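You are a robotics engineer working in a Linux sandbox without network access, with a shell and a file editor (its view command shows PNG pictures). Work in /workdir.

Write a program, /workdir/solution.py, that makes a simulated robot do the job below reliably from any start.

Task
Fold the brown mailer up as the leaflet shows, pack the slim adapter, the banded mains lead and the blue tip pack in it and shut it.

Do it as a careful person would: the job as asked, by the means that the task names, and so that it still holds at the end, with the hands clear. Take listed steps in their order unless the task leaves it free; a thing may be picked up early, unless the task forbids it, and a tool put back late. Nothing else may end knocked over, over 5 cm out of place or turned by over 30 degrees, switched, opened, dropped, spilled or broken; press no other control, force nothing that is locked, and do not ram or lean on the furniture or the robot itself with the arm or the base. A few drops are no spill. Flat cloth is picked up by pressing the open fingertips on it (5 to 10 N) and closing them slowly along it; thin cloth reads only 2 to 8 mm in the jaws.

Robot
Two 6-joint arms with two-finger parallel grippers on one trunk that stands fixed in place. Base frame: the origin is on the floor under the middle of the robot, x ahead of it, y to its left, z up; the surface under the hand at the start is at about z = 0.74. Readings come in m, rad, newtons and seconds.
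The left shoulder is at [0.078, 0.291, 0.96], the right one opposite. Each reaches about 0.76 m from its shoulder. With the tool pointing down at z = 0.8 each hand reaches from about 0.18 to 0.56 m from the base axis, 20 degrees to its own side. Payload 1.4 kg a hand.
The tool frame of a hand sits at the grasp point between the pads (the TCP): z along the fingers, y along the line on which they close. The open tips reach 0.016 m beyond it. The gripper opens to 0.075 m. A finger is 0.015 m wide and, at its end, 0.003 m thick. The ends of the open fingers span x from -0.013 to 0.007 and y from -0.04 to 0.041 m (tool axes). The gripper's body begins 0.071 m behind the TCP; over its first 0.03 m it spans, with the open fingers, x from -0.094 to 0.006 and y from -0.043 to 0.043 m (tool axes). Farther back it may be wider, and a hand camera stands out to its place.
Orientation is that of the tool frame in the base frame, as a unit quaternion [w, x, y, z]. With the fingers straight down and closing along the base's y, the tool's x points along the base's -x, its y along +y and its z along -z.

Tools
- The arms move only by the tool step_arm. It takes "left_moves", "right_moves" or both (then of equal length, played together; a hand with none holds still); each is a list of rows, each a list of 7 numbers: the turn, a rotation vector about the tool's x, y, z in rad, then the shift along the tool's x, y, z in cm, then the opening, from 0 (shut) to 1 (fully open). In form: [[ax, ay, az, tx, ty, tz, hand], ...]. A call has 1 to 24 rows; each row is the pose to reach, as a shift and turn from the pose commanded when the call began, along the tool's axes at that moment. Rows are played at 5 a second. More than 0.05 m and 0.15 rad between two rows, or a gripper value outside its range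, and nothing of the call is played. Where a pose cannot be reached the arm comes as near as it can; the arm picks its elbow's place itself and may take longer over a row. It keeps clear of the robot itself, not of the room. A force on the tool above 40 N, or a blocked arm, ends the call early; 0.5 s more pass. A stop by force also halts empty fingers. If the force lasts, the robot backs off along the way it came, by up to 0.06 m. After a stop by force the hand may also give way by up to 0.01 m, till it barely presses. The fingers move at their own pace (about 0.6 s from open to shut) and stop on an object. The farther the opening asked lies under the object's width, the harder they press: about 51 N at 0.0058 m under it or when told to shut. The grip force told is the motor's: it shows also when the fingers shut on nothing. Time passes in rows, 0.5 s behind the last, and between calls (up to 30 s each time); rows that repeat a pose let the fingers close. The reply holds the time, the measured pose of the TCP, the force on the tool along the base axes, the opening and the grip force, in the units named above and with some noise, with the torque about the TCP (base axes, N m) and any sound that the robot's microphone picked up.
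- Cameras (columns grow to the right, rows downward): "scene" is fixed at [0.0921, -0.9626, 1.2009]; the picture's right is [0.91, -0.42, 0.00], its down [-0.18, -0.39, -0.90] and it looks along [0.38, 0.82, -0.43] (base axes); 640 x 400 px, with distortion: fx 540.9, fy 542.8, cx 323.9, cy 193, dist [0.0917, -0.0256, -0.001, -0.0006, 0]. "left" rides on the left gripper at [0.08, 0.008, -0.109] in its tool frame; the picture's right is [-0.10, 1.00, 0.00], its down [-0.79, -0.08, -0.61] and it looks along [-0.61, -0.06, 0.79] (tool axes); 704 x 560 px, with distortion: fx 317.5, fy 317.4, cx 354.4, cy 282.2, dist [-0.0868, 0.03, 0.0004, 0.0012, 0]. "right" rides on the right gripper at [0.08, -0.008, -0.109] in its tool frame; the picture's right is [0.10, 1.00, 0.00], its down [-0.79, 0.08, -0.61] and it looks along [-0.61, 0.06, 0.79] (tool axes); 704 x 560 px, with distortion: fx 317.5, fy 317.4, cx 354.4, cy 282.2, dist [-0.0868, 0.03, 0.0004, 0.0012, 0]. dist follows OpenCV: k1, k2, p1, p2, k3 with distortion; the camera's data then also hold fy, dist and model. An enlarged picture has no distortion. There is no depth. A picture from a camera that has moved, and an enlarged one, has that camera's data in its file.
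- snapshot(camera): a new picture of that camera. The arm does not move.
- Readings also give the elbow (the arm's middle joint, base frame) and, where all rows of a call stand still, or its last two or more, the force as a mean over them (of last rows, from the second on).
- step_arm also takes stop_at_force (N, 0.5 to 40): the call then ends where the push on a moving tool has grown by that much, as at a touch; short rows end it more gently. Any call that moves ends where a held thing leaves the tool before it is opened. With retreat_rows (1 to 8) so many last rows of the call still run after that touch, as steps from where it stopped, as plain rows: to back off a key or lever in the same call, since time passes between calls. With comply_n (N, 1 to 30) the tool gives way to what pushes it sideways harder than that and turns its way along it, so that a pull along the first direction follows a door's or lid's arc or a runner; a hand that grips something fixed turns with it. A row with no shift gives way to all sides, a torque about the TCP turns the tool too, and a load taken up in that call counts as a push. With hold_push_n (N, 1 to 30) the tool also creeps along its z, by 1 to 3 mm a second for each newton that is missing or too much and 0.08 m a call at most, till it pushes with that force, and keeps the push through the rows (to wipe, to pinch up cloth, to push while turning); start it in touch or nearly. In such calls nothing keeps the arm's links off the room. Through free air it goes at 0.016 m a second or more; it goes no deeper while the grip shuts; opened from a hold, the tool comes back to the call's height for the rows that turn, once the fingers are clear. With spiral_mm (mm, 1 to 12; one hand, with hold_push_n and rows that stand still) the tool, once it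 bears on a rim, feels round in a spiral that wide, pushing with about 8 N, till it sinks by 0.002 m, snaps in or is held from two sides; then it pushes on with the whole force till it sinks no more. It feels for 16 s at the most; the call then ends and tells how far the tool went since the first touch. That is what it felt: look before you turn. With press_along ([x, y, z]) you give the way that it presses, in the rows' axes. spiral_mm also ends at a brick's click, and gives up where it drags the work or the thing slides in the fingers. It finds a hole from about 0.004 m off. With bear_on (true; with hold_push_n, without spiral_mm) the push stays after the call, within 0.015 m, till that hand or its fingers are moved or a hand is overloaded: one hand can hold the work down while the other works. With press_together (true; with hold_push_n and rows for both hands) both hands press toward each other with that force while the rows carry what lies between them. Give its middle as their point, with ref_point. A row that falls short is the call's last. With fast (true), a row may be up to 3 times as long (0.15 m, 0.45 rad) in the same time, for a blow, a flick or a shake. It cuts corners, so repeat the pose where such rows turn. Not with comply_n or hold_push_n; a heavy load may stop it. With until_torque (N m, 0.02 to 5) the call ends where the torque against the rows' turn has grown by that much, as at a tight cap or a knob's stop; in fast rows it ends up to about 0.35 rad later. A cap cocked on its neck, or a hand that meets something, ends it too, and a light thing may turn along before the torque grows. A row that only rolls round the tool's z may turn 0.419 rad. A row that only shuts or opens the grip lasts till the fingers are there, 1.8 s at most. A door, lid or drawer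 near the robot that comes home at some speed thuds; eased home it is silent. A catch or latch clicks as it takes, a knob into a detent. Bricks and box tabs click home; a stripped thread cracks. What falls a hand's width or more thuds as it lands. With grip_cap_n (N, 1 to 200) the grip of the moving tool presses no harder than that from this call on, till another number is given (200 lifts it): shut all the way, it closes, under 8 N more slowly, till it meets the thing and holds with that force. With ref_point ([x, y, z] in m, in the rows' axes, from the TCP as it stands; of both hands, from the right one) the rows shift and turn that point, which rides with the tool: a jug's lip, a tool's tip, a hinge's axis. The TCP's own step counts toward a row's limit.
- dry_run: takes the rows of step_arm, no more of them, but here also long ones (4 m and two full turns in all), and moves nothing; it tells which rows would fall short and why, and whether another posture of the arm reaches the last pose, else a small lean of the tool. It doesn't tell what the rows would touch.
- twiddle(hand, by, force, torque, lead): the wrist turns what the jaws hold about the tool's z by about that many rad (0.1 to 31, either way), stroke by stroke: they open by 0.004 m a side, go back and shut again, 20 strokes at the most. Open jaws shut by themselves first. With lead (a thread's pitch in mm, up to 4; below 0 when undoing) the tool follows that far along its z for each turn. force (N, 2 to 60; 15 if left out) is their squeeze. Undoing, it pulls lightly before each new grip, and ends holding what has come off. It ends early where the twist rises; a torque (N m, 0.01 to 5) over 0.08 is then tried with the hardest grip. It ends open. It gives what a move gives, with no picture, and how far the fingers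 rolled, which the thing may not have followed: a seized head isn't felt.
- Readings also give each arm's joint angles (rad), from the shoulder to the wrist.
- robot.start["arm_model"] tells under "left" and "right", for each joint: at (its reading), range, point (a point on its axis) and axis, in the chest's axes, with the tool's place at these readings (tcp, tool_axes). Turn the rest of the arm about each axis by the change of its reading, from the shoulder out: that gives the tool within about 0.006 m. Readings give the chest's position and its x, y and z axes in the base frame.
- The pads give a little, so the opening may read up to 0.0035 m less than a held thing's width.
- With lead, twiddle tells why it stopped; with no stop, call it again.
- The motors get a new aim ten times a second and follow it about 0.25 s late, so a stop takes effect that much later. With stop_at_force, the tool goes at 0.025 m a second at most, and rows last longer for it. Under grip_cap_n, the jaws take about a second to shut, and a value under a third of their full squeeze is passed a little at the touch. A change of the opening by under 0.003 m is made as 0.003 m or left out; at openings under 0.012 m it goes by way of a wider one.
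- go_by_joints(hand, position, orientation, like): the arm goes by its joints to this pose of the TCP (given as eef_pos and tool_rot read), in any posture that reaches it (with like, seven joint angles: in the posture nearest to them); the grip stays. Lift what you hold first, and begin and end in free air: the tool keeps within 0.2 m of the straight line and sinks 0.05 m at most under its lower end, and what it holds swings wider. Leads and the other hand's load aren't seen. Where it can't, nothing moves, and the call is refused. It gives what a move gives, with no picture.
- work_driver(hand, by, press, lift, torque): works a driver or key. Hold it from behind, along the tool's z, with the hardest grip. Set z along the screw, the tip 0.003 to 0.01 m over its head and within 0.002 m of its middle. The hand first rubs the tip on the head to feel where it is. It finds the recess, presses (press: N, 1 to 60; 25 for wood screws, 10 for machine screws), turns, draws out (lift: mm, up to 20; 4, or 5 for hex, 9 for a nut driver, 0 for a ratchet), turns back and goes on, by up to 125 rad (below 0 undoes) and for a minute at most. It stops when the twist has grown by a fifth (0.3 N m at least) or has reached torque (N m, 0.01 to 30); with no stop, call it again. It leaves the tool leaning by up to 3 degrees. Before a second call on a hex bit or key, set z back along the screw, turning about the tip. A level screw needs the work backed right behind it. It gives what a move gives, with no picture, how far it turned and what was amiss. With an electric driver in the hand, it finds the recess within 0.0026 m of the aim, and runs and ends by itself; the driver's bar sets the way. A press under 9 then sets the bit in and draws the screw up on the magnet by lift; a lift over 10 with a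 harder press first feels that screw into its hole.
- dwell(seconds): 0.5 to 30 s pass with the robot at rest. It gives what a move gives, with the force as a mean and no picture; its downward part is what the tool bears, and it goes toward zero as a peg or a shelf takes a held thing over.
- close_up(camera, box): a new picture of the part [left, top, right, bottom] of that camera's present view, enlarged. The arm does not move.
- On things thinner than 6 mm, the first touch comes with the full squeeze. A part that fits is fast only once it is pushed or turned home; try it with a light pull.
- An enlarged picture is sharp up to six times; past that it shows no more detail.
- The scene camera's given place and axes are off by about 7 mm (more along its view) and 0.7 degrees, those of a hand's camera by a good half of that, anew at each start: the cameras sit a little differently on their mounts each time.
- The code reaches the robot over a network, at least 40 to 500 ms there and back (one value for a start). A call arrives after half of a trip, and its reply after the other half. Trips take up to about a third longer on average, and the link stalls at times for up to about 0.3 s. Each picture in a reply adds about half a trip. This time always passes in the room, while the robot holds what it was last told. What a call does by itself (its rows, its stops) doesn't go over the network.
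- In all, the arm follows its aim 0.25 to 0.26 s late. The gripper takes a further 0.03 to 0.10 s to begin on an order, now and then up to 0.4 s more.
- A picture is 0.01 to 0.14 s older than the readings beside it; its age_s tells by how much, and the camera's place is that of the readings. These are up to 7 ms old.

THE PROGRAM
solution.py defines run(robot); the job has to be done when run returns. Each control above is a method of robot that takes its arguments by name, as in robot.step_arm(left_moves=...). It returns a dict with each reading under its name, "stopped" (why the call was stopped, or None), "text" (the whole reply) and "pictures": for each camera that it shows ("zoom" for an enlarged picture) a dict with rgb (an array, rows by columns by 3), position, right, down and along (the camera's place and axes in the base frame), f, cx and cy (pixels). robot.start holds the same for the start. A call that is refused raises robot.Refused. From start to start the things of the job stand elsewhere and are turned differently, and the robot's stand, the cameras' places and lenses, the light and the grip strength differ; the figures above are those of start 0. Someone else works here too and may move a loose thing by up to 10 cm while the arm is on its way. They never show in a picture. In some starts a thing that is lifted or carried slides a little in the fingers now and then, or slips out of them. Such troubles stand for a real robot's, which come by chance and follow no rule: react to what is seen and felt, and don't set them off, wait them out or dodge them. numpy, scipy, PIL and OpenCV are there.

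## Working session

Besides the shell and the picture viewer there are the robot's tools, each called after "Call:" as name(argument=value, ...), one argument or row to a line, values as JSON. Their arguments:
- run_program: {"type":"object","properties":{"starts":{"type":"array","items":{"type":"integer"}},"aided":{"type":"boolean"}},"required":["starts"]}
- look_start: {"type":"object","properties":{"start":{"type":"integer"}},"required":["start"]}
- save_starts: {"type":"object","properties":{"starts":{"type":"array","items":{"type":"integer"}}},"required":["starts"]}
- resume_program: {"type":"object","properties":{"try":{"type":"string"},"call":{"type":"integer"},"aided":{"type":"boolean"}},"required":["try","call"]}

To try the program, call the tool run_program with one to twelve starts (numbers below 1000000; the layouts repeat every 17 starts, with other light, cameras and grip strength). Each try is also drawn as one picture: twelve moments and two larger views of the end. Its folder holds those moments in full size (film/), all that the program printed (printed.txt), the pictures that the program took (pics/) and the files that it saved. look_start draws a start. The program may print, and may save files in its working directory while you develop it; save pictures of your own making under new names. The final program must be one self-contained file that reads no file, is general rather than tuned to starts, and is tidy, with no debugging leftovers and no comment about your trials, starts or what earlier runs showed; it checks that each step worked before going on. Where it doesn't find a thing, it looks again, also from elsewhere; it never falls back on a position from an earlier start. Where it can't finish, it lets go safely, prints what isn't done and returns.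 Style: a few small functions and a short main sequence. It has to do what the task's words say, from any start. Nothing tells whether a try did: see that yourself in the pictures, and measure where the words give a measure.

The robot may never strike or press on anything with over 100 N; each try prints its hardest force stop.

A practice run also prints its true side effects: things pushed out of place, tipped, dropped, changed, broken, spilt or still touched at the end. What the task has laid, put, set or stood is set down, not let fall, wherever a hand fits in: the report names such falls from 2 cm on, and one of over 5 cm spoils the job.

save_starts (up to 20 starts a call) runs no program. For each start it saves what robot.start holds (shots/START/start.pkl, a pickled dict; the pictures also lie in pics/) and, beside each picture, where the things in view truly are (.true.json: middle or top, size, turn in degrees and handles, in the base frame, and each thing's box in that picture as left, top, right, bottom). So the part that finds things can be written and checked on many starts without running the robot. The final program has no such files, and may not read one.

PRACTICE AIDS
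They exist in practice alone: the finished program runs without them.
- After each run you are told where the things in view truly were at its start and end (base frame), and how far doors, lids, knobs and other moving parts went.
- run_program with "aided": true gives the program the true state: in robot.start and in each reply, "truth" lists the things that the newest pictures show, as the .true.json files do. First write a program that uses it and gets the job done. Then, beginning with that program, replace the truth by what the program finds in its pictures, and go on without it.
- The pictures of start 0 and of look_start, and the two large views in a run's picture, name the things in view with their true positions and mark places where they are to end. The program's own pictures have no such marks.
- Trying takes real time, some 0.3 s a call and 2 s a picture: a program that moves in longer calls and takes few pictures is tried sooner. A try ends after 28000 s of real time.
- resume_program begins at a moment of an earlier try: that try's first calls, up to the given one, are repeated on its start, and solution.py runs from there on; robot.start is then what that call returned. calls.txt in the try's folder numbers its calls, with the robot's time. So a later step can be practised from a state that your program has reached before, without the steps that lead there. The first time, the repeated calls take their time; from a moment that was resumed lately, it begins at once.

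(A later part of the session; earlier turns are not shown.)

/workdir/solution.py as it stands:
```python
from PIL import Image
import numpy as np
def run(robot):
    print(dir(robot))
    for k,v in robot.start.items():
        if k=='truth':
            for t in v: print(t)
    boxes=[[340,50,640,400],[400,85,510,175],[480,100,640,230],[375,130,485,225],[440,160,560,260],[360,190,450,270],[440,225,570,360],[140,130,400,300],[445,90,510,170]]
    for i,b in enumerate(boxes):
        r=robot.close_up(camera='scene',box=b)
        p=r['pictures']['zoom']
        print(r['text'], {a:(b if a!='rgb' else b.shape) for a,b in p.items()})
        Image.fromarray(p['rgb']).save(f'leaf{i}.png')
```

View /workdir/pics/leaf.png

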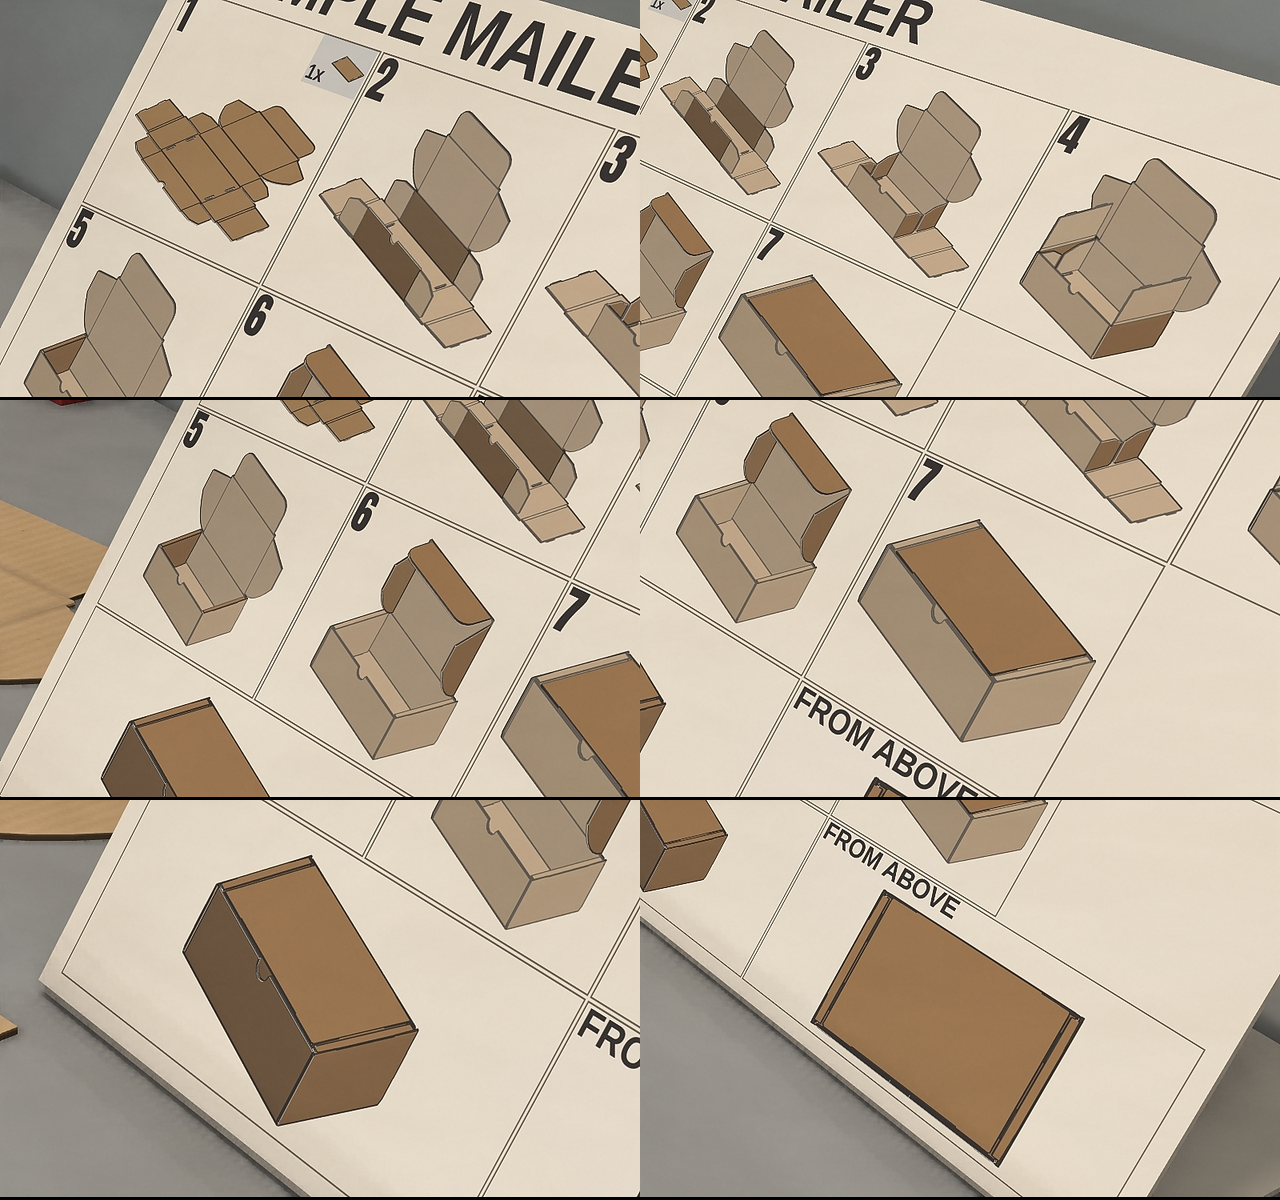

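View /workdir/pics/m_scene.png

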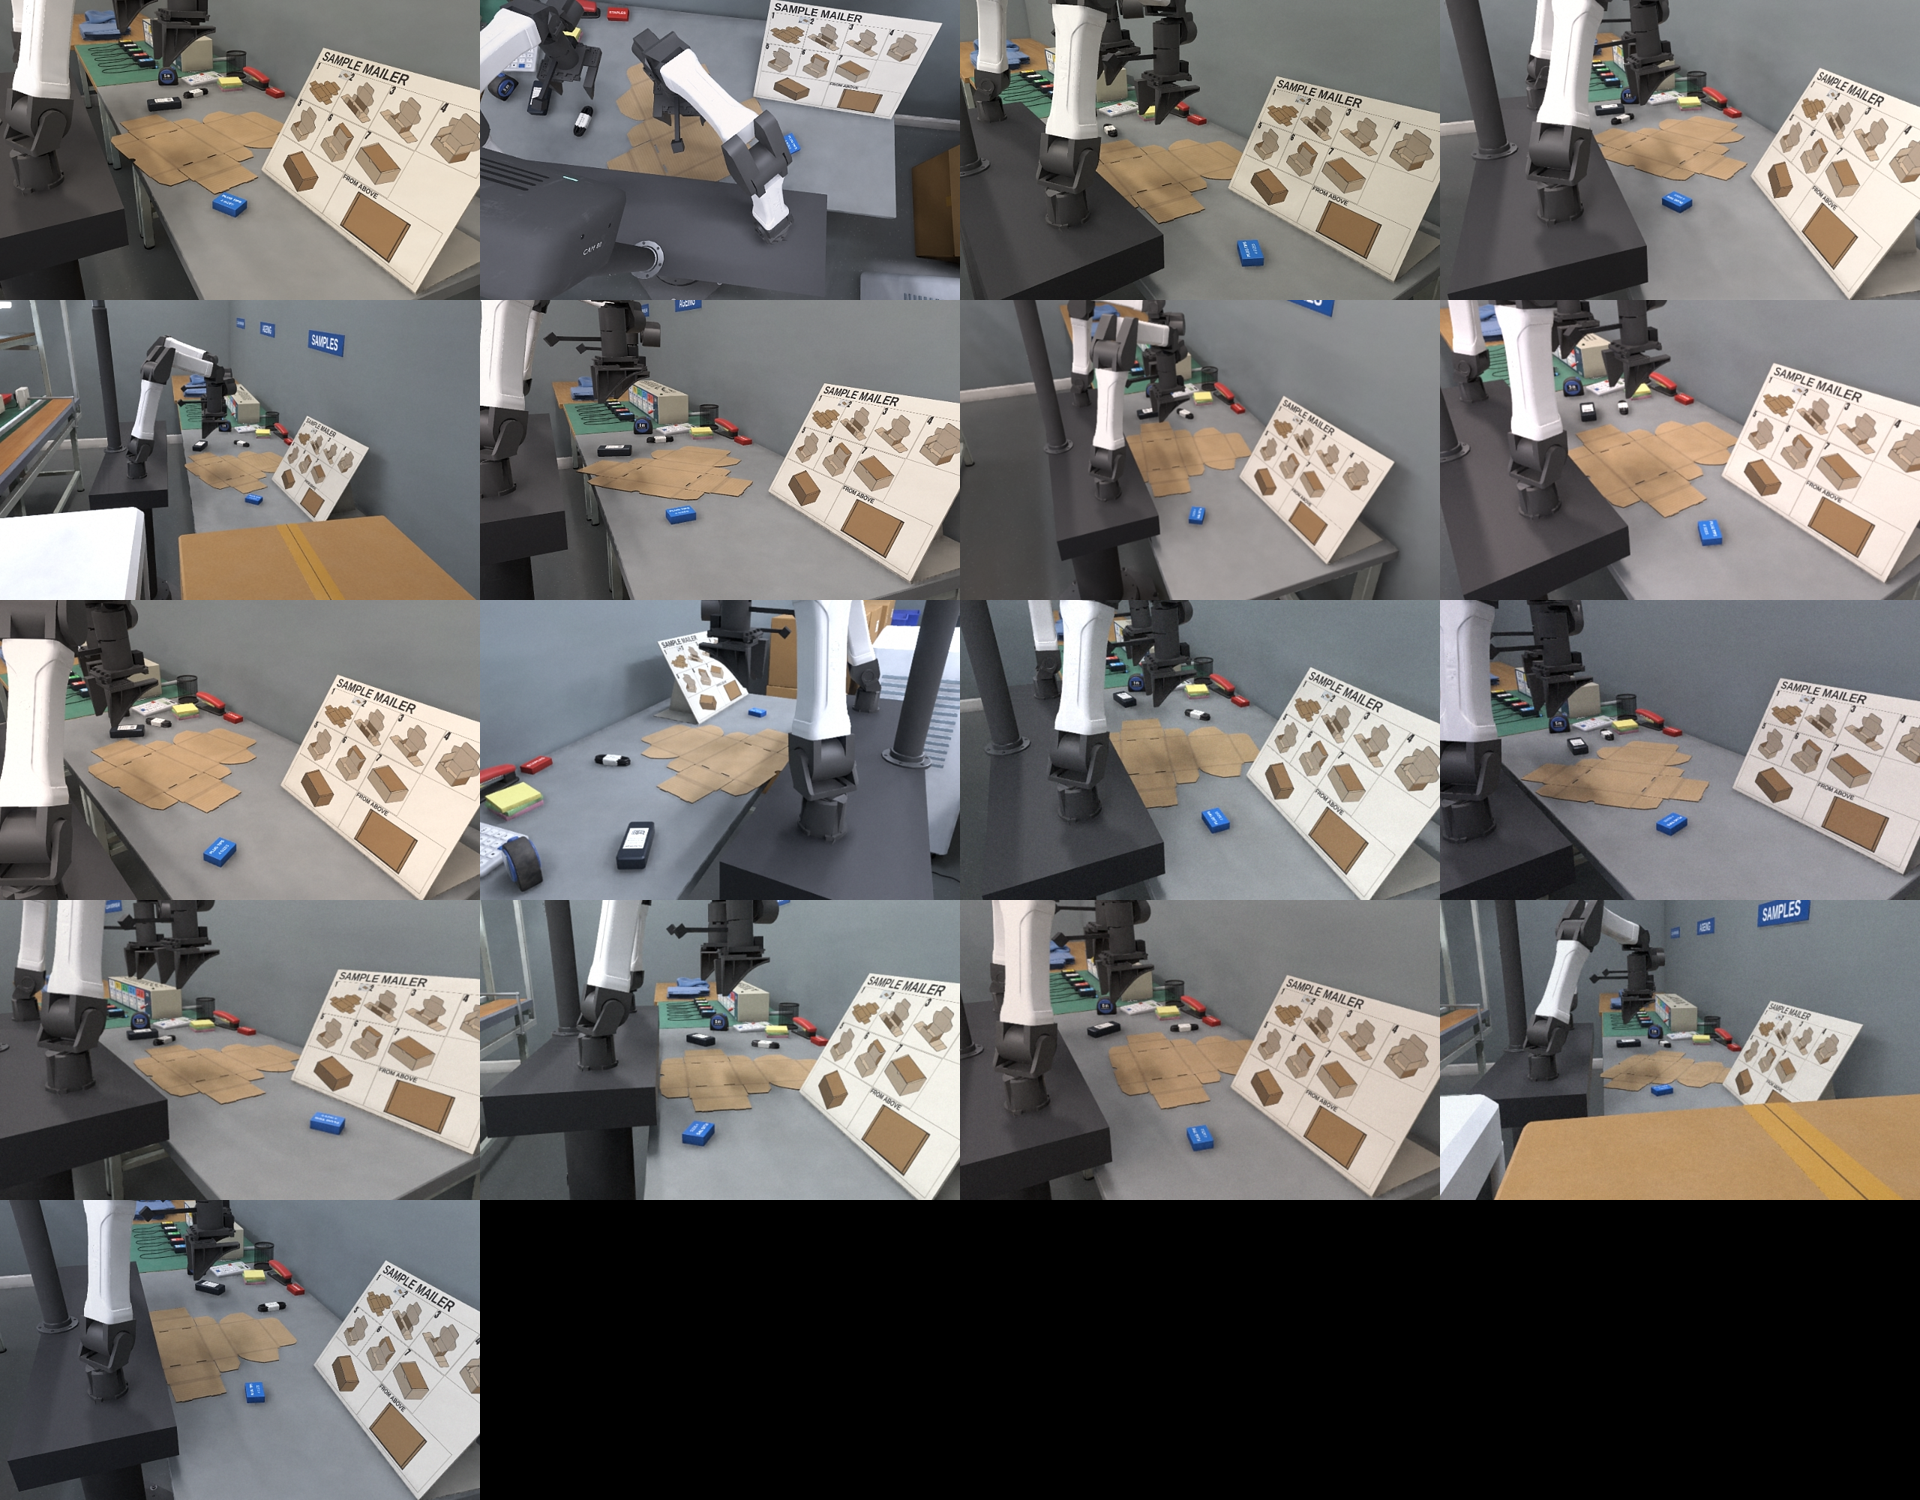

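```bash
mkdir -p /workdir/dev; cd /workdir; cat > dev/cam.py <<'EOF'
import numpy as np, cv2, json, pickle
from PIL import Image
def load(path):
    p=json.load(open(path+'.json')); p={k:(np.array(v) if isinstance(v,list) else v) for k,v in p.items()}
    p['rgb']=np.array(Image.open(path+'.png').convert('RGB')); return p
def camRT(p):
    R=np.stack([p['right'],p['down'],p['along']],1); u,s,vt=np.linalg.svd(R); return u@vt,np.array(p['position'],float)
def proj(p,X,R=None,t=None):
    if R is None: R,t=camRT(p)
    Y=(np.asarray(X,float)-t)@R
    x=Y[...,0]/Y[...,2]; y=Y[...,1]/Y[...,2]
    k1,k2,p1,p2,k3=p.get('dist',np.zeros(5))
    r2=x*x+y*y; s=1+r2*(k1+r2*(k2+r2*k3))
    xd=x*s+2*p1*x*y+p2*(r2+2*x*x); yd=y*s+p1*(r2+2*y*y)+2*p2*x*y
    return np.stack([p['f']*xd+p['cx'],p.get('fy',p['f'])*yd+p['cy']],-1)
def truth(s):
    th={}
    for c in ['scene','left','right']:
        for t in json.load(open(f'/workdir/shots/{s}/pics/000_{c}.true.json'))['things']: th[t['name']]=t
    return th
def rect(p,c,yaw,xr=(-.33,.33),yr=(-.2,.4),res=.001,z=.743,R=None,t=None):
    xs=np.arange(xr[0],xr[1],res); ys=np.arange(yr[1],yr[0],-res)
    X,Y=np.meshgrid(xs,ys); a=np.radians(yaw)
    W=np.stack([c[0]+X*np.cos(a)-Y*np.sin(a),c[1]+X*np.sin(a)+Y*np.cos(a),0*X+z],-1)
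    uv=proj(p,W,R,t).astype(np.float32)
    return cv2.remap(p['rgb'],uv[...,0],uv[...,1],cv2.INTER_CUBIC)
EOF
cd dev; python3 - <<'EOF'
from cam import *
rows=[]
for s in [0,5,12]:
    th=truth(s); m=th['brown mailer']
    rows.append(np.hstack([rect(load(f'../shots/{s}/pics/000_{c}'),m['centre'],m['yaw'],res=.0013) for c in ['scene','left','right']]))
Image.fromarray(np.vstack(rows)).save('../pics/a.png')
for s in range(17):
    d=pickle.load(open(f'../shots/{s}/start.pkl','rb'))
    print(s,d['left_eef_pos'],d['right_eef_pos'],{c:(p['rgb'].shape[:2],p['f']) for c,p in d['pictures'].items()},d['pictures']['scene']['position'])
EOF
```

```text
0 [0.2895, 0.1672, 1.02] [0.3082, -0.1242, 1.0036] {'scene': ((400, 640), 540.9), 'right': ((560, 704), 317.5), 'left': ((560, 704), 317.5)} [ 0.0921 -0.9626  1.2009]
1 [0.3265, 0.2237, 0.9497] [0.2681, -0.0592, 0.9899] {'scene': ((400, 640), 500.9), 'right': ((560, 704), 317.5), 'left': ((560, 704), 317.5)} [-0.0332 -0.188   1.8305]
2 [0.3085, 0.1329, 0.9802] [0.3067, -0.1265, 0.9501] {'scene': ((400, 640), 540.9), 'right': ((560, 704), 317.5), 'left': ((560, 704), 317.5)} [-0.0977 -0.8994  1.231 ]
3 [0.345, 0.4021, 0.9509] [0.2719, 0.001, 0.9505] {'scene': ((400, 640), 540.9), 'right': ((560, 704), 317.5), 'left': ((560, 704), 317.5)} [ 0.0449 -0.9021  1.215 ]
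4 [0.3437, 0.192, 0.9495] [0.3152, -0.106, 0.9502] {'scene': ((400, 640), 540.9), 'right': ((560, 704), 317.5), 'left': ((560, 704), 317.5)} [ 0.1869 -1.6873  1.4265]
5 [0.3427, 0.2015, 0.9508] [0.2663, -0.0634, 0.9825] {'scene': ((400, 640), 540.9), 'right': ((560, 704), 317.5), 'left': ((560, 704), 317.5)} [ 0.1501 -1.0474  1.1103]
6 [0.2972, 0.1513, 0.9955] [0.2674, -0.057, 0.9514] {'scene': ((400, 640), 540.9), 'right': ((560, 704), 317.5), 'left': ((560, 704), 317.5)} [-0.0137 -1.2114  1.535 ]
7 [0.251, 0.0996, 1.0177] [0.2902, -0.1638, 0.9945] {'scene': ((400, 640), 531.2), 'right': ((560, 704), 317.5), 'left': ((560, 704), 317.5)} [-0.0521 -0.9136  1.2894]
8 [0.3502, 0.3837, 0.949] [0.2698, 0.0166, 0.9809] {'scene': ((400, 640), 540.9), 'right': ((560, 704), 317.5), 'left': ((560, 704), 317.5)} [ 0.0282 -0.7671  1.2713]
9 [0.258, 0.0821, 1.0165] [0.3583, -0.1635, 0.9504] {'scene': ((400, 640), 488.4), 'right': ((560, 704), 317.5), 'left': ((560, 704), 317.5)} [-7.0000e-04  7.6500e-01  1.1779e+00]
10 [0.313, 0.296, 0.9483] [0.2722, -0.0424, 0.9493] {'scene': ((400, 640), 526.9), 'right': ((560, 704), 317.5), 'left': ((560, 704), 317.5)} [ 0.0228 -0.8803  1.2666]
11 [0.3116, 0.1147, 0.99] [0.2644, -0.0702, 0.9779] {'scene': ((400, 640), 540.9), 'right': ((560, 704), 317.5), 'left': ((560, 704), 317.5)} [-0.0229 -0.9461  1.1929]
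12 [0.336, 0.2115, 0.9818] [0.3153, -0.1159, 0.992] {'scene': ((400, 640), 519.4), 'right': ((560, 704), 317.5), 'left': ((560, 704), 317.5)} [-0.0357 -0.9377  1.083 ]
13 [0.2965, 0.1502, 0.9871] [0.3082, -0.135, 0.9768] {'scene': ((400, 640), 540.9), 'right': ((560, 704), 317.5), 'left': ((560, 704), 317.5)} [ 0.1819 -1.0335  1.0723]
14 [0.2858, 0.1692, 1.0184] [0.2646, -0.0724, 0.9784] {'scene': ((400, 640), 540.9), 'right': ((560, 704), 317.5), 'left': ((560, 704), 317.5)} [ 0.0483 -0.9707  1.2061]
15 [0.3112, 0.3133, 0.9497] [0.2707, 0.008, 0.9512] {'scene': ((400, 640), 540.9), 'right': ((560, 704), 317.5), 'left': ((560, 704), 317.5)} [ 0.2001 -1.2812  1.1609]
16 [0.339, 0.2092, 0.9799] [0.2628, -0.079, 0.9999] {'scene': ((400, 640), 533.9), 'right': ((560, 704), 317.5), 'left': ((560, 704), 317.5)} [ 0.1117 -0.9412  1.3033]
```

View /workdir/pics/a.png

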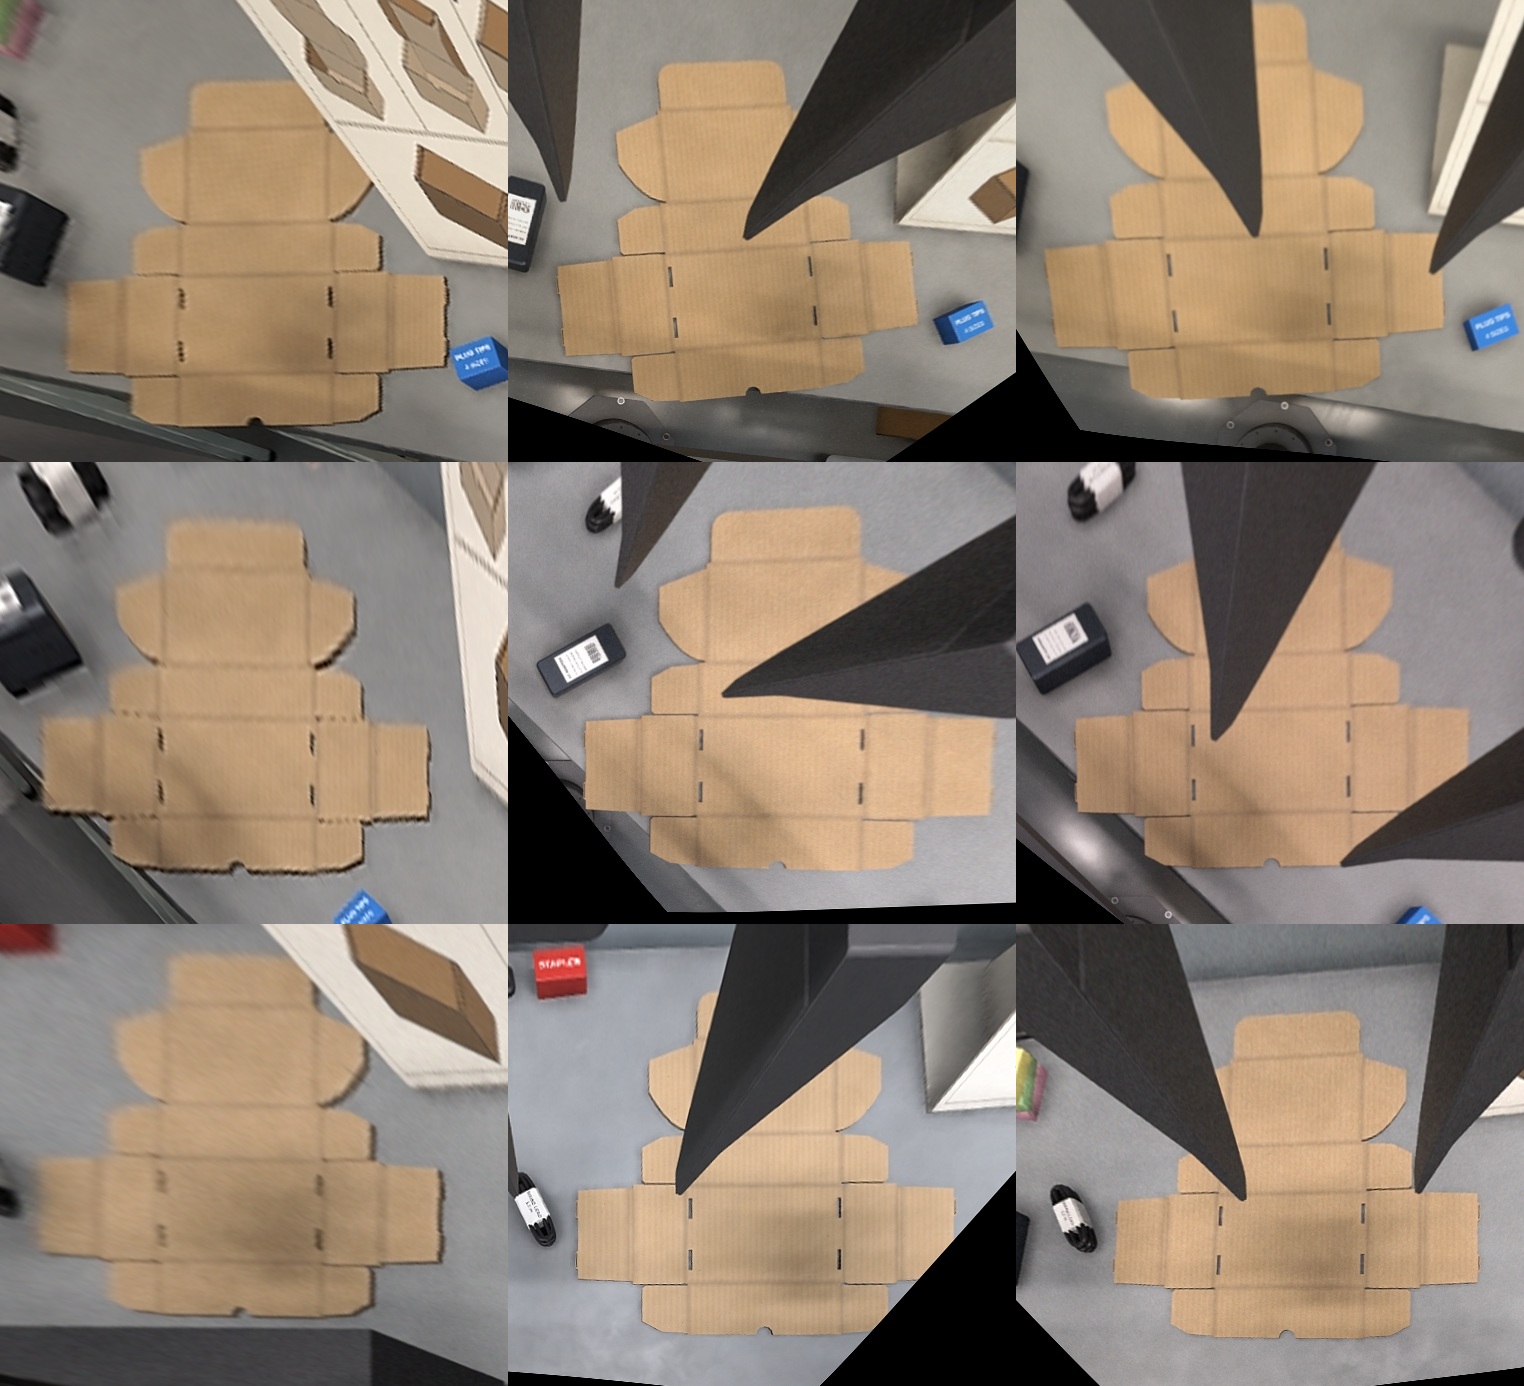

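```bash
cd /workdir; cat > dev/base0.py <<'EOF'
import time
import numpy as np
from scipy.spatial.transform import Rotation as Rot
from PIL import Image
np.set_printoptions(precision=4,suppress=True,linewidth=200)
def q2R(q): return Rot.from_quat([q[1],q[2],q[3],q[0]]).as_matrix()
def R2q(R):
    q=Rot.from_matrix(R).as_quat(); return [float(q[3]),float(q[0]),float(q[1]),float(q[2])]
def rv(v): return Rot.from_rotvec(v).as_matrix()
DOWN=np.diag([-1.,1,-1])
def Rz(d): return rv([0,0,np.radians(d)])
def Ry(d): return rv([0,np.radians(d),0])
def Rx(d): return rv([np.radians(d),0,0])
EOF
cat dev/base0.py > solution.py; cat >> solution.py <<'EOF'
def run(robot):
    def T(name,**k):
        t0=time.time()
        try:
            r=getattr(robot,name)(**k)
        except robot.Refused as e:
            print('REFUSED',name,e); return None
        print('=====',name,round(time.time()-t0,2),'s', list(r.get('pictures',{}).keys()), [k for k in r if k not in robot.start]); print(r['text']); return r
    T('step_arm',left_moves=[[0,0,0,0,0,0,1]],right_moves=[[0,0,0,0,0,0,1]])
    T('dry_run',right_moves=[[0,0,0,-40,0,0,1]])
    T('go_by_joints',hand='left',position=[0.3,0.3,1.0],orientation=R2q(DOWN))
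    T('go_by_joints',hand='right',position=[0.3,-0.3,1.0],orientation=R2q(DOWN))
    T('dwell',seconds=1)
    for a in [0,90,-60]:
        T('go_by_joints',hand='right',position=[0.33,-0.42,0.88],orientation=R2q(Rz(a-25)@DOWN))
        r=T('snapshot',camera='scene')
        r=T('close_up',camera='scene',box=[150,0,480,300])
    T('go_by_joints',hand='right',position=[0.42,-0.03,0.93],orientation=R2q(Ry(30)@DOWN))
    T('snapshot',camera='right')
    T('go_by_joints',hand='right',position=[0.50,-0.0,0.93],orientation=R2q(Ry(20)@DOWN))
    T('snapshot',camera='right')
    T('step_arm',right_moves=[[0,0,0,0,0,0,0]])
EOF
```

```text
(no output)
```

Call:
run_program(
  starts=[0],
  aided=true,
)

```text
start 0: the program ran to its end; ended at 19 s after 19 calls; force stops 0; side effects: none; picture: runs/003_start0/film.png
truly, at the start (base frame, m): brown mailer middle [0.366, -0.027, 0.741], turned -78.0 degrees; slim adapter middle [0.411, 0.278, 0.753], turned -7.0 degrees; brown mailer inside top [0.37, -0.026, 0.743], turned -78.0 degrees; banded mains lead middle [0.544, 0.354, 0.749], turned -165.0 degrees; blue tip pack middle [0.369, -0.336, 0.749], turned -59.0 degrees; brown mailer right front ear middle [0.299, -0.173, 0.741], turned to -0.0 degrees (shut 90.0, open 0.0); brown mailer right outer wall middle [0.395, -0.161, 0.741], turned to 0.0 degrees (shut 90.0, open 0.0); brown mailer front wall middle [0.27, -0.047, 0.741], turned to 0.0 degrees (shut 90.0, open 0.0); brown mailer left inner wall middle [0.321, 0.18, 0.741], turned to 0.0 degrees (shut 90.0, open 0.0); brown mailer left wall top middle [0.328, 0.144, 0.741], turned to 0.0 degrees (shut 90.0, open 0.0); brown mailer right wall top middle [0.403, -0.197, 0.741], turned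 to 0.0 degrees (shut 90.0, open 0.0); brown mailer left outer wall middle [0.336, 0.108, 0.741], turned to 0.0 degrees (shut 90.0, open 0.0); brown mailer left front ear middle [0.244, 0.079, 0.741], turned to -0.0 degrees (shut 90.0, open 0.0); brown mailer right inner wall middle [0.411, -0.233, 0.741], turned to 0.0 degrees (shut 90.0, open 0.0); brown mailer right back ear middle [0.488, -0.132, 0.741], turned to 0.0 degrees (shut 90.0, open 0.0); brown mailer left back ear middle [0.433, 0.12, 0.741], turned to 0.0 degrees (shut 90.0, open 0.0)
truly, at the end (base frame, m): brown mailer middle [0.366, -0.027, 0.741], turned -78.0 degrees; slim adapter middle [0.411, 0.278, 0.753], turned -7.0 degrees; brown mailer inside top [0.37, -0.026, 0.743], turned -78.0 degrees; banded mains lead middle [0.544, 0.354, 0.749], turned -165.0 degrees; blue tip pack middle [0.369, -0.336, 0.749], turned -59.0 degrees; brown mailer right inner wall middle [0.411, -0.233, 0.741], turned to 0.0 degrees (shut 90.0, open 0.0); brown mailer right wall top middle [0.403, -0.197, 0.741], turned to 0.0 degrees (shut 90.0, open 0.0); leaflet middle [0.605, -0.433, 0.873], turned -86.0 degrees; brown mailer right front ear middle [0.299, -0.173, 0.741], turned to -0.0 degrees (shut 90.0, open 0.0); brown mailer left inner wall middle [0.321, 0.18, 0.741], turned to 0.0 degrees (shut 90.0, open 0.0); brown mailer right outer wall middle [0.395, -0.161, 0.741], turned to 0.0 degrees (shut 90.0, open 0.0); brown mailer left wall top middle [0.328, 0.144, 0.741], turned to 0.0 degrees (shut 90.0, open 0.0); brown mailer left outer wall middle [0.336, 0.108, 0.741], turned to 0.0 degrees (shut 90.0, open 0.0); brown mailer left back ear middle [0.433, 0.12, 0.741], turned to 0.0 degrees (shut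 90.0, open 0.0); brown mailer left front ear middle [0.244, 0.079, 0.741], turned to -0.0 degrees (shut 90.0, open 0.0); brown mailer right back ear middle [0.488, -0.132, 0.741], turned to 0.0 degrees (shut 90.0, open 0.0)
truly, parts that move: brown mailer right front ear turns from 90 (shut) to 0 (open) degrees: -0 at the start, -0 to -0 on the way, -0 at the end; brown mailer right outer wall turns from 90 (shut) to 0 (open) degrees: 0 at the start, 0 to 0 on the way, 0 at the end; brown mailer front wall turns from 90 (shut) to 0 (open) degrees: 0 at the start, 0 to 0 on the way, 0 at the end; brown mailer left inner wall turns from 90 (shut) to 0 (open) degrees: 0 at the start, 0 to 0 on the way, 0 at the end; brown mailer left wall top turns from 90 (shut) to 0 (open) degrees: 0 at the start, 0 to 0 on the way, 0 at the end; brown mailer right wall top turns from 90 (shut) to 0 (open) degrees: 0 at the start, 0 to 0 on the way, 0 at the end; brown mailer left outer wall turns from 90 (shut) to 0 (open) degrees: 0 at the start, 0 to 0 on the way, 0 at the end; brown mailer left front ear turns from 90 (shut) to 0 (open) degrees: -0 at the start, -0 to -0 on the way, -0 at the end
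0.0, 2.021, 0.946, 1.574, -1.328]
right_elbow: [0.1308, -0.32, 1.2179]
chest position: [-0.0, 0.0001, 0.9601]
chest axes: [[1.0, 0.0, 0.0], [0.0, 1.0, 0.0], [0.0, 0.0, 1.0]]
===== snapshot 1.04 s ['scene'] ['taken']
taken
===== close_up 0.92 s ['zoom'] ['1.34 times; it has an f, cx and cy of its own']
1.34 times; it has an f, cx and cy of its own
===== go_by_joints 1.84 s [] []
t: 13.6
left_eef_pos: [0.2994, 0.2987, 0.9985]
left_tool_rot: [-0.014, -0.007, 1.0, -0.003]
left_contact_force: [4.0, 0.0, 2.3]
left_ft_torque: [-0.02, 0.1, 0.0]
left_gripper_width: 0.075
left_gripper_force: 0.0
left_joint angles: [0.0, 0.068, 0.0, 1.686, 1.414, 1.566, 0.014]
left_elbow: [0.0979, 0.3001, 1.2229]
right_eef_pos: [0.3225, -0.4173, 0.8804]
right_tool_rot: [0.001, 0.647, 0.762, -0.002]
right_contact_force: [-3.0, 3.0, 0.0]
right_ft_torque: [-0.04, 0.01, 0.02]
right_gripper_width: 0.075
right_gripper_force: 0.0
right_joint angles: [-0.536, 0.232, 0.0, 1.97, 0.939, 1.574, 0.873]
right_elbow: [0.1291, -0.341, 1.217]
chest position: [-0.0, 0.0001, 0.9601]
chest axes: [[1.0, 0.0, 0.0], [0.0, 1.0, 0.0], [0.0, 0.0, 1.0]]
===== snapshot 1.01 s ['scene'] ['taken']
taken
===== close_up 1.09 s ['zoom'] ['1.34 times; it has an f, cx and cy of its own']
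1.34 times; it has an f, cx and cy of its own
REFUSED go_by_joints it found no way there; nothing moved
===== snapshot 1.39 s ['right'] ['taken']
taken
REFUSED go_by_joints it found no way there; nothing moved
===== snapshot 1.22 s ['right'] ['taken']
taken
===== step_arm 1.87 s [] ['left_mean force', 'right_mean force', "right joints allow a turn about the tool's z of"]
t: 18.5
left_eef_pos: [0.299, 0.2988, 0.9985]
left_tool_rot: [-0.014, -0.007, 1.0, -0.003]
left_contact_force: [2.5, 0.1, 2.1]
left_mean force: [2.97, -0.16, 1.48]
left_ft_torque: [0.01, 0.02, 0.01]
left_gripper_width: 0.075
left_gripper_force: 0.0
left_joint angles: [-0.002, 0.068, 0.0, 1.688, 1.414, 1.566, 0.014]
left_elbow: [0.0979, 0.3001, 1.2229]
right_eef_pos: [0.3259, -0.4179, 0.8809]
right_tool_rot: [0.002, 0.67, 0.742, -0.002]
right_contact_force: [-2.4, 1.6, -0.5]
right_mean force: [-2.72, 2.08, -0.23]
right_ft_torque: [-0.05, 0.01, 0.01]
right_gripper_width: 0.0
right_gripper_force: 37.0
right_joint angles: [-0.536, 0.232, 0.0, 1.967, 0.939, 1.574, 0.934]
right_elbow: [0.1291, -0.341, 1.217]
right joints allow a turn about the tool's z of: [1.047, -3.142]
chest position: [-0.0, 0.0001, 0.9601]
chest axes: [[1.0, 0.0, 0.0], [0.0, 1.0, 0.0], [0.0, 0.0, 1.0]]
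```

```bash
cd /workdir; d=$(ls -d runs/* | tail -1); head -c 6000 $d/printed.txt; grep ===== $d/printed.txt; cat $d/calls.txt; ls $d/pics | grep png
```

```text
===== step_arm 0.8 s [] ['left_mean force', 'right_mean force', "left joints allow a turn about the tool's z of", "right joints allow a turn about the tool's z of"]
t: 1.0
left_eef_pos: [0.2896, 0.1673, 1.02]
left_tool_rot: [0.004, 0.003, 1.0, -0.01]
left_contact_force: [0.5, 0.0, -0.1]
left_mean force: [-0.01, -0.13, 0.37]
left_ft_torque: [0.0, 0.0, 0.01]
left_gripper_width: 0.075
left_gripper_force: 0.1
left_joint angles: [0.443, 0.119, 0.0, 1.541, 1.468, 1.557, 0.438]
left_elbow: [0.106, 0.278, 1.2218]
right_eef_pos: [0.3081, -0.1239, 1.0036]
right_tool_rot: [0.003, -0.009, 1.0, 0.009]
right_contact_force: [0.8, -0.4, -0.1]
right_mean force: [0.14, 0.22, -0.08]
right_ft_torque: [-0.01, 0.0, 0.0]
right_gripper_width: 0.075
right_gripper_force: 0.0
right_joint angles: [0.539, 0.257, 0.0, 1.44, 1.431, 1.559, 0.522]
right_elbow: [0.1352, -0.255, 1.215]
left joints allow a turn about the tool's z of: [2.618, -1.571]
right joints allow a turn about the tool's z of: [1.571, -2.618]
chest position: [-0.0, 0.0001, 0.9601]
chest axes: [[1.0, 0.0, 0.0], [0.0, 1.0, 0.0], [0.0, 0.0, 1.0]]
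===== dry_run 0.34 s [] ['right hand would fall short']
right hand would fall short: row 1 (row 1: joint 4 at its end (1 is at the shoulder); short by 0.331 m and 0.0 rad; no clear posture reaches the last pose from here)
===== go_by_joints 1.1 s [] []
t: 2.8
left_eef_pos: [0.2986, 0.2972, 0.9993]
left_tool_rot: [-0.016, -0.019, 1.0, -0.002]
left_contact_force: [3.3, -0.8, 2.3]
left_ft_torque: [-0.04, 0.06, 0.01]
left_gripper_width: 0.075
left_gripper_force: 0.1
left_joint angles: [0.002, 0.07, 0.0, 1.682, 1.421, 1.566, 0.04]
left_elbow: [0.0988, 0.2999, 1.223]
right_eef_pos: [0.3081, -0.1239, 1.0036]
right_tool_rot: [0.003, -0.009, 1.0, 0.009]
right_contact_force: [0.5, -0.6, 0.0]
right_ft_torque: [-0.02, -0.02, -0.05]
right_gripper_width: 0.075
right_gripper_force: 0.1
right_joint angles: [0.539, 0.257, 0.0, 1.44, 1.431, 1.559, 0.522]
right_elbow: [0.1352, -0.255, 1.215]
chest position: [-0.0, 0.0001, 0.9601]
chest axes: [[1.0, 0.0, 0.0], [0.0, 1.0, 0.0], [0.0, 0.0, 1.0]]
===== go_by_joints 1.43 s [] []
t: 4.3
left_eef_pos: [0.2998, 0.2986, 0.9987]
left_tool_rot: [-0.014, -0.007, 1.0, -0.003]
left_contact_force: [3.6, -0.5, 0.8]
left_ft_torque: [-0.02, 0.08, 0.03]
left_gripper_width: 0.075
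left_gripper_force: 0.0
left_joint angles: [0.0, 0.07, 0.0, 1.682, 1.415, 1.566, 0.014]
left_elbow: [0.0988, 0.2999, 1.223]
right_eef_pos: [0.2999, -0.298, 1.0006]
right_tool_rot: [-0.01, 0.018, 1.0, 0.002]
right_contact_force: [4.0, -0.4, 1.7]
right_ft_torque: [-0.01, 0.07, -0.02]
right_gripper_width: 0.075
right_gripper_force: 0.1
right_joint angles: [0.0, 0.066, 0.0, 1.679, 1.417, 1.567, 0.037]
right_elbow: [0.0971, -0.2999, 1.2229]
chest position: [-0.0, 0.0001, 0.9601]
chest axes: [[1.0, -0.0001, 0.0], [0.0001, 1.0, 0.0], [0.0, 0.0, 1.0]]
===== dwell 1.03 s [] ['left_mean force', 'right_mean force']
t: 6.2
left_eef_pos: [0.2997, 0.2987, 0.9987]
left_tool_rot: [-0.014, -0.008, 1.0, -0.003]
left_contact_force: [4.0, 0.0, 1.2]
left_mean force: [3.73, -0.21, 2.0]
left_ft_torque: [-0.02, 0.06, 0.04]
left_gripper_width: 0.075
left_gripper_force: 0.0
left_joint angles: [-0.002, 0.07, 0.0, 1.684, 1.415, 1.566, 0.014]
left_elbow: [0.0979, 0.3001, 1.2229]
right_eef_pos: [0.2993, -0.2996, 0.9998]
right_tool_rot: [-0.012, 0.006, 1.0, 0.002]
right_contact_force: [3.8, 0.2, 1.7]
right_mean force: [3.2, 0.28, 1.57]
right_ft_torque: [0.02, 0.06, -0.05]
right_gripper_width: 0.075
right_gripper_force: 0.1
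right_joint angles: [-0.003, 0.066, 0.0, 1.684, 1.417, 1.567, 0.009]
right_elbow: [0.0971, -0.2999, 1.2229]
chest position: [-0.0, 0.0001, 0.9601]
chest axes: [[1.0, 0.0, 0.0], [0.0, 1.0, 0.0], [0.0, 0.0, 1.0]]
===== go_by_joints 1.53 s [] []
t: 7.6
left_eef_pos: [0.2997, 0.2986, 0.9986]
left_tool_rot: [-0.014, -0.007, 1.0, -0.003]
left_contact_force: [3.8, -0.2, 2.0]
left_ft_torque: [0.0, 0.06, 0.06]
left_gripper_width: 0.075
left_gripper_force: 0.1
left_joint angles: [0.0, 0.07, 0.0, 1.684, 1.415, 1.566, 0.014]
left_elbow: [0.0979, 0.3001, 1.2229]
right_eef_pos: [0.3238, -0.4192, 0.8857]
right_tool_rot: [-0.013, 0.21, 0.978, 0.001]
right_contact_force: [0.6, -0.9, 0.9]
right_ft_torque: [0.02, 0.06, 0.05]
right_gripper_width: 0.075
right_gripper_force: 0.0
right_joint angles: [-0.422, 0.318, 0.0, 1.841, 1.009, 1.574, 0.0]
right_elbow: [0.154, -0.3421, 1.2111]
chest position: [-0.0, 0.0001, 0.9601]
chest axes: [[1.0, -0.0001, 0.0], [0.0001, 1.0, -0.0001], [0.0, 0.0001, 1.0]]
===== snapshot 1.11 s ['scene'] ['taken']
taken
===== close_up 1.14 s ['zoom'] ['1.34 times; it has an f, cx and cy of its own']
1.34 times; it has an f, cx and cy of its own
===== go_by_joints 1.19 s [] []
t: 10.4
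left_eef_pos: [0.2995, 0.2987, 0.9985]
left_tool_rot: [-0.014, -0.007, 1.0, -0.003]
left_contact_force: [3.4, 0.1, 2.0]
left_ft_torque: [0.01, 0.04, 0.03]
left_gripper_width: 0.075
left_gripper_force: 0.0
left_joint angles: [-0.002, 0.07, 0.0, 1.686, 1.414, 1.566, 0.014]
left_elbow: [0.0979, 0.3001, 1.2229]
right_eef_pos: [0.3235, -0.4198, 0.877]
right_tool_rot: [-0.012, -0.502, 0.865, 0.01]
right_contact_force: [3.7, -2.4, -0.2]
right_ft_torque: [0.0, 0.11, -0.01]
right_gripper_width: 0.075
right_gripper_force: 0.1
right_joint angles: [-0.278, 0.206, 0.0, 2.021, 0.946, 1.574, -1.328]
right_elbow: [0.1308, -0.32, 1.2179]
chest position: [-0.0, 0.0001, 0.9601]
chest axes: [[1.0, 0.0, 0.0], [0.0, 1.0, 0.0], [0.0, 0.0, 1.0]]
===== snapshot 1.04 s ['scene'] ['taken']
taken
===== close_up 0.92 s ['zoom'] ['1.34 times; it has an f, cx and cy of its own']
1.34 times; it has an f, cx and cy of its own
===== go_by_joints 1.84 s [] []
t: 13.6
left_eef_pos: [0.2994, 0.2987, 0.9985]
left_tool_rot: [-0.014, -0.007, 1.0, -0.003]
left_contact_force: [4.0, 0.0, 2.3]
left_ft_torque: [-0.02, 0.1, 0.0]
left_gripper_width: 0.075
left_gripper_force: 0.0
left_joint angles: [0.0, 0.068, 0.0, 1.686, 1.414, 1.566, 0.014]
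left_elbow: [0.0979, 0.3001, 1.2229]
right_eef_pos: [0.3225,===== step_arm 0.8 s [] ['left_mean force', 'right_mean force', "left joints allow a turn about the tool's z of", "right joints allow a turn about the tool's z of"]
===== dry_run 0.34 s [] ['right hand would fall short']
===== go_by_joints 1.1 s [] []
===== go_by_joints 1.43 s [] []
===== dwell 1.03 s [] ['left_mean force', 'right_mean force']
===== go_by_joints 1.53 s [] []
===== snapshot 1.11 s ['scene'] ['taken']
===== close_up 1.14 s ['zoom'] ['1.34 times; it has an f, cx and cy of its own']
===== go_by_joints 1.19 s [] []
===== snapshot 1.04 s ['scene'] ['taken']
===== close_up 0.92 s ['zoom'] ['1.34 times; it has an f, cx and cy of its own']
===== go_by_joints 1.84 s [] []
===== snapshot 1.01 s ['scene'] ['taken']
===== close_up 1.09 s ['zoom'] ['1.34 times; it has an f, cx and cy of its own']
===== snapshot 1.39 s ['right'] ['taken']
===== snapshot 1.22 s ['right'] ['taken']
===== step_arm 1.87 s [] ['left_mean force', 'right_mean force', "right joints allow a turn about the tool's z of"]
1 1.0 s step_arm
2 1.4 s dry_run
3 2.8 s go_by_joints
4 4.3 s go_by_joints
5 6.2 s dwell
6 7.6 s go_by_joints
7 8.0 s snapshot
8 8.6 s close_up
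9 10.4 s go_by_joints
10 10.9 s snapshot
11 11.5 s close_up
12 13.6 s go_by_joints
13 14.1 s snapshot
14 14.7 s close_up
15 15.7 s snapshot
16 16.8 s snapshot
17 18.5 s step_arm
000_left.png
000_right.png
000_scene.png
008_scene.png
009_zoom.png
011_scene.png
012_zoom.png
014_scene.png
015_zoom.png
017_right.png
019_right.png
```

```bash
cd /workdir; cat > dev/mont.py <<'EOF'
import sys
from PIL import Image, ImageDraw
def mont(files,out,cols=3,w=None):
    ims=[Image.open(f).convert('RGB') for f in files]
    if w: ims=[m.resize((w,int(m.height*w/m.width)),Image.LANCZOS) for m in ims]
    cw=max(m.width for m in ims); rows=(len(ims)+cols-1)//cols
    hs=[max(m.height for m in ims[r*cols:(r+1)*cols]) for r in range(rows)]
    W=Image.new('RGB',(cw*min(cols,len(ims)),sum(hs)))
    for i,m in enumerate(ims):
        ImageDraw.Draw(m).text((3,3),files[i].split('/')[-1][:-4],fill=(255,255,0))
        W.paste(m,((i%cols)*cw,sum(hs[:i//cols])))
    W.save(out)
if __name__=='__main__':
    mont(sys.argv[3:],'/workdir/pics/a.png',int(sys.argv[1]),int(sys.argv[2]) or None)
EOF
python3 dev/mont.py 3 0 runs/003_start0/pics/{009,012,015}_zoom.png
```

```text
(no output)
```

View /workdir/pics/a.png

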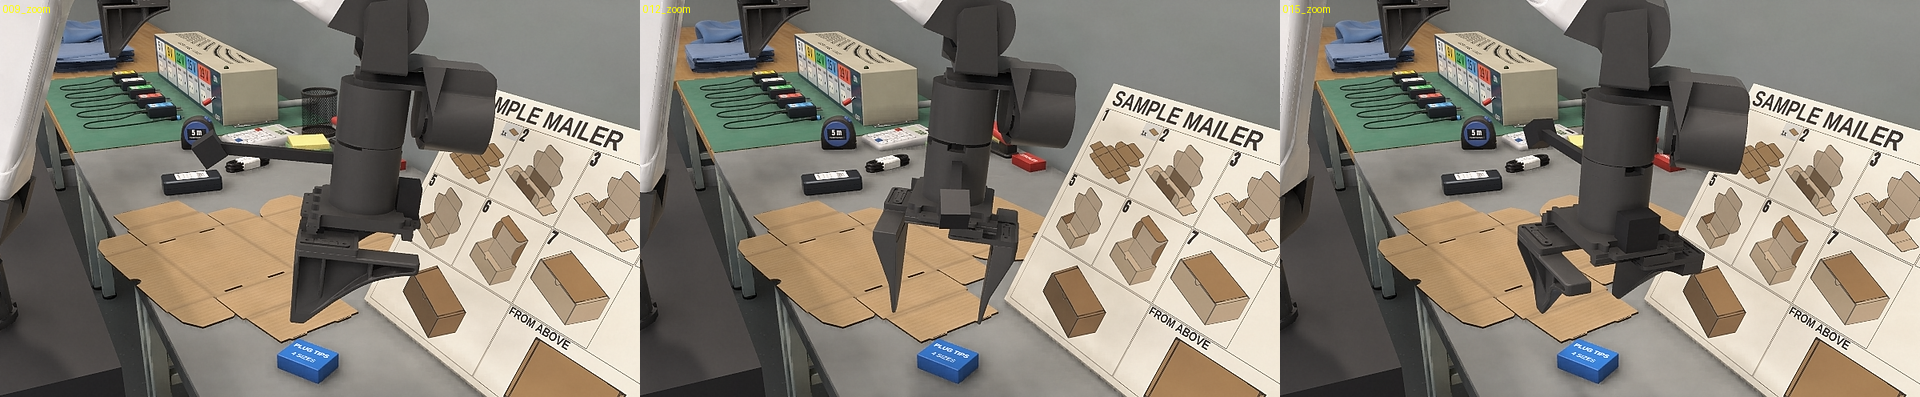

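```bash
cd /workdir/dev; python3 - <<'EOF'
from cam import *
import collections
acc=collections.defaultdict(list)
for s in range(17):
    th=truth(s)
    l=np.array(th['brown mailer left inner wall']['centre']); r=np.array(th['brown mailer right inner wall']['centre'])
    ex=(r-l); ex/=np.linalg.norm(ex); ey=np.cross([0,0,1],ex); c=(np.array(th['brown mailer']['centre'])+l+r)/3
    R=np.stack([ex,ey,[0,0,1]],1)
    for n,t in th.items():
        if not n.startswith('brown'): continue
        for k in ['centre','pivot','top']:
            if k in t: acc[n,k].append((np.array(t[k])-c)@R)
        if 'handles' in t: acc[n,'h'].append((np.array(t['handles'][0])-c)@R)
for k in sorted(acc): print(k,len(acc[k]),np.round(np.mean(acc[k],0)*1000,1),np.round(np.std(acc[k],0)*1000,1))
EOF
```

```text
Traceback (most recent call last):
  File "<stdin>", line 6, in <module>
KeyError: 'brown mailer right inner wall'
```

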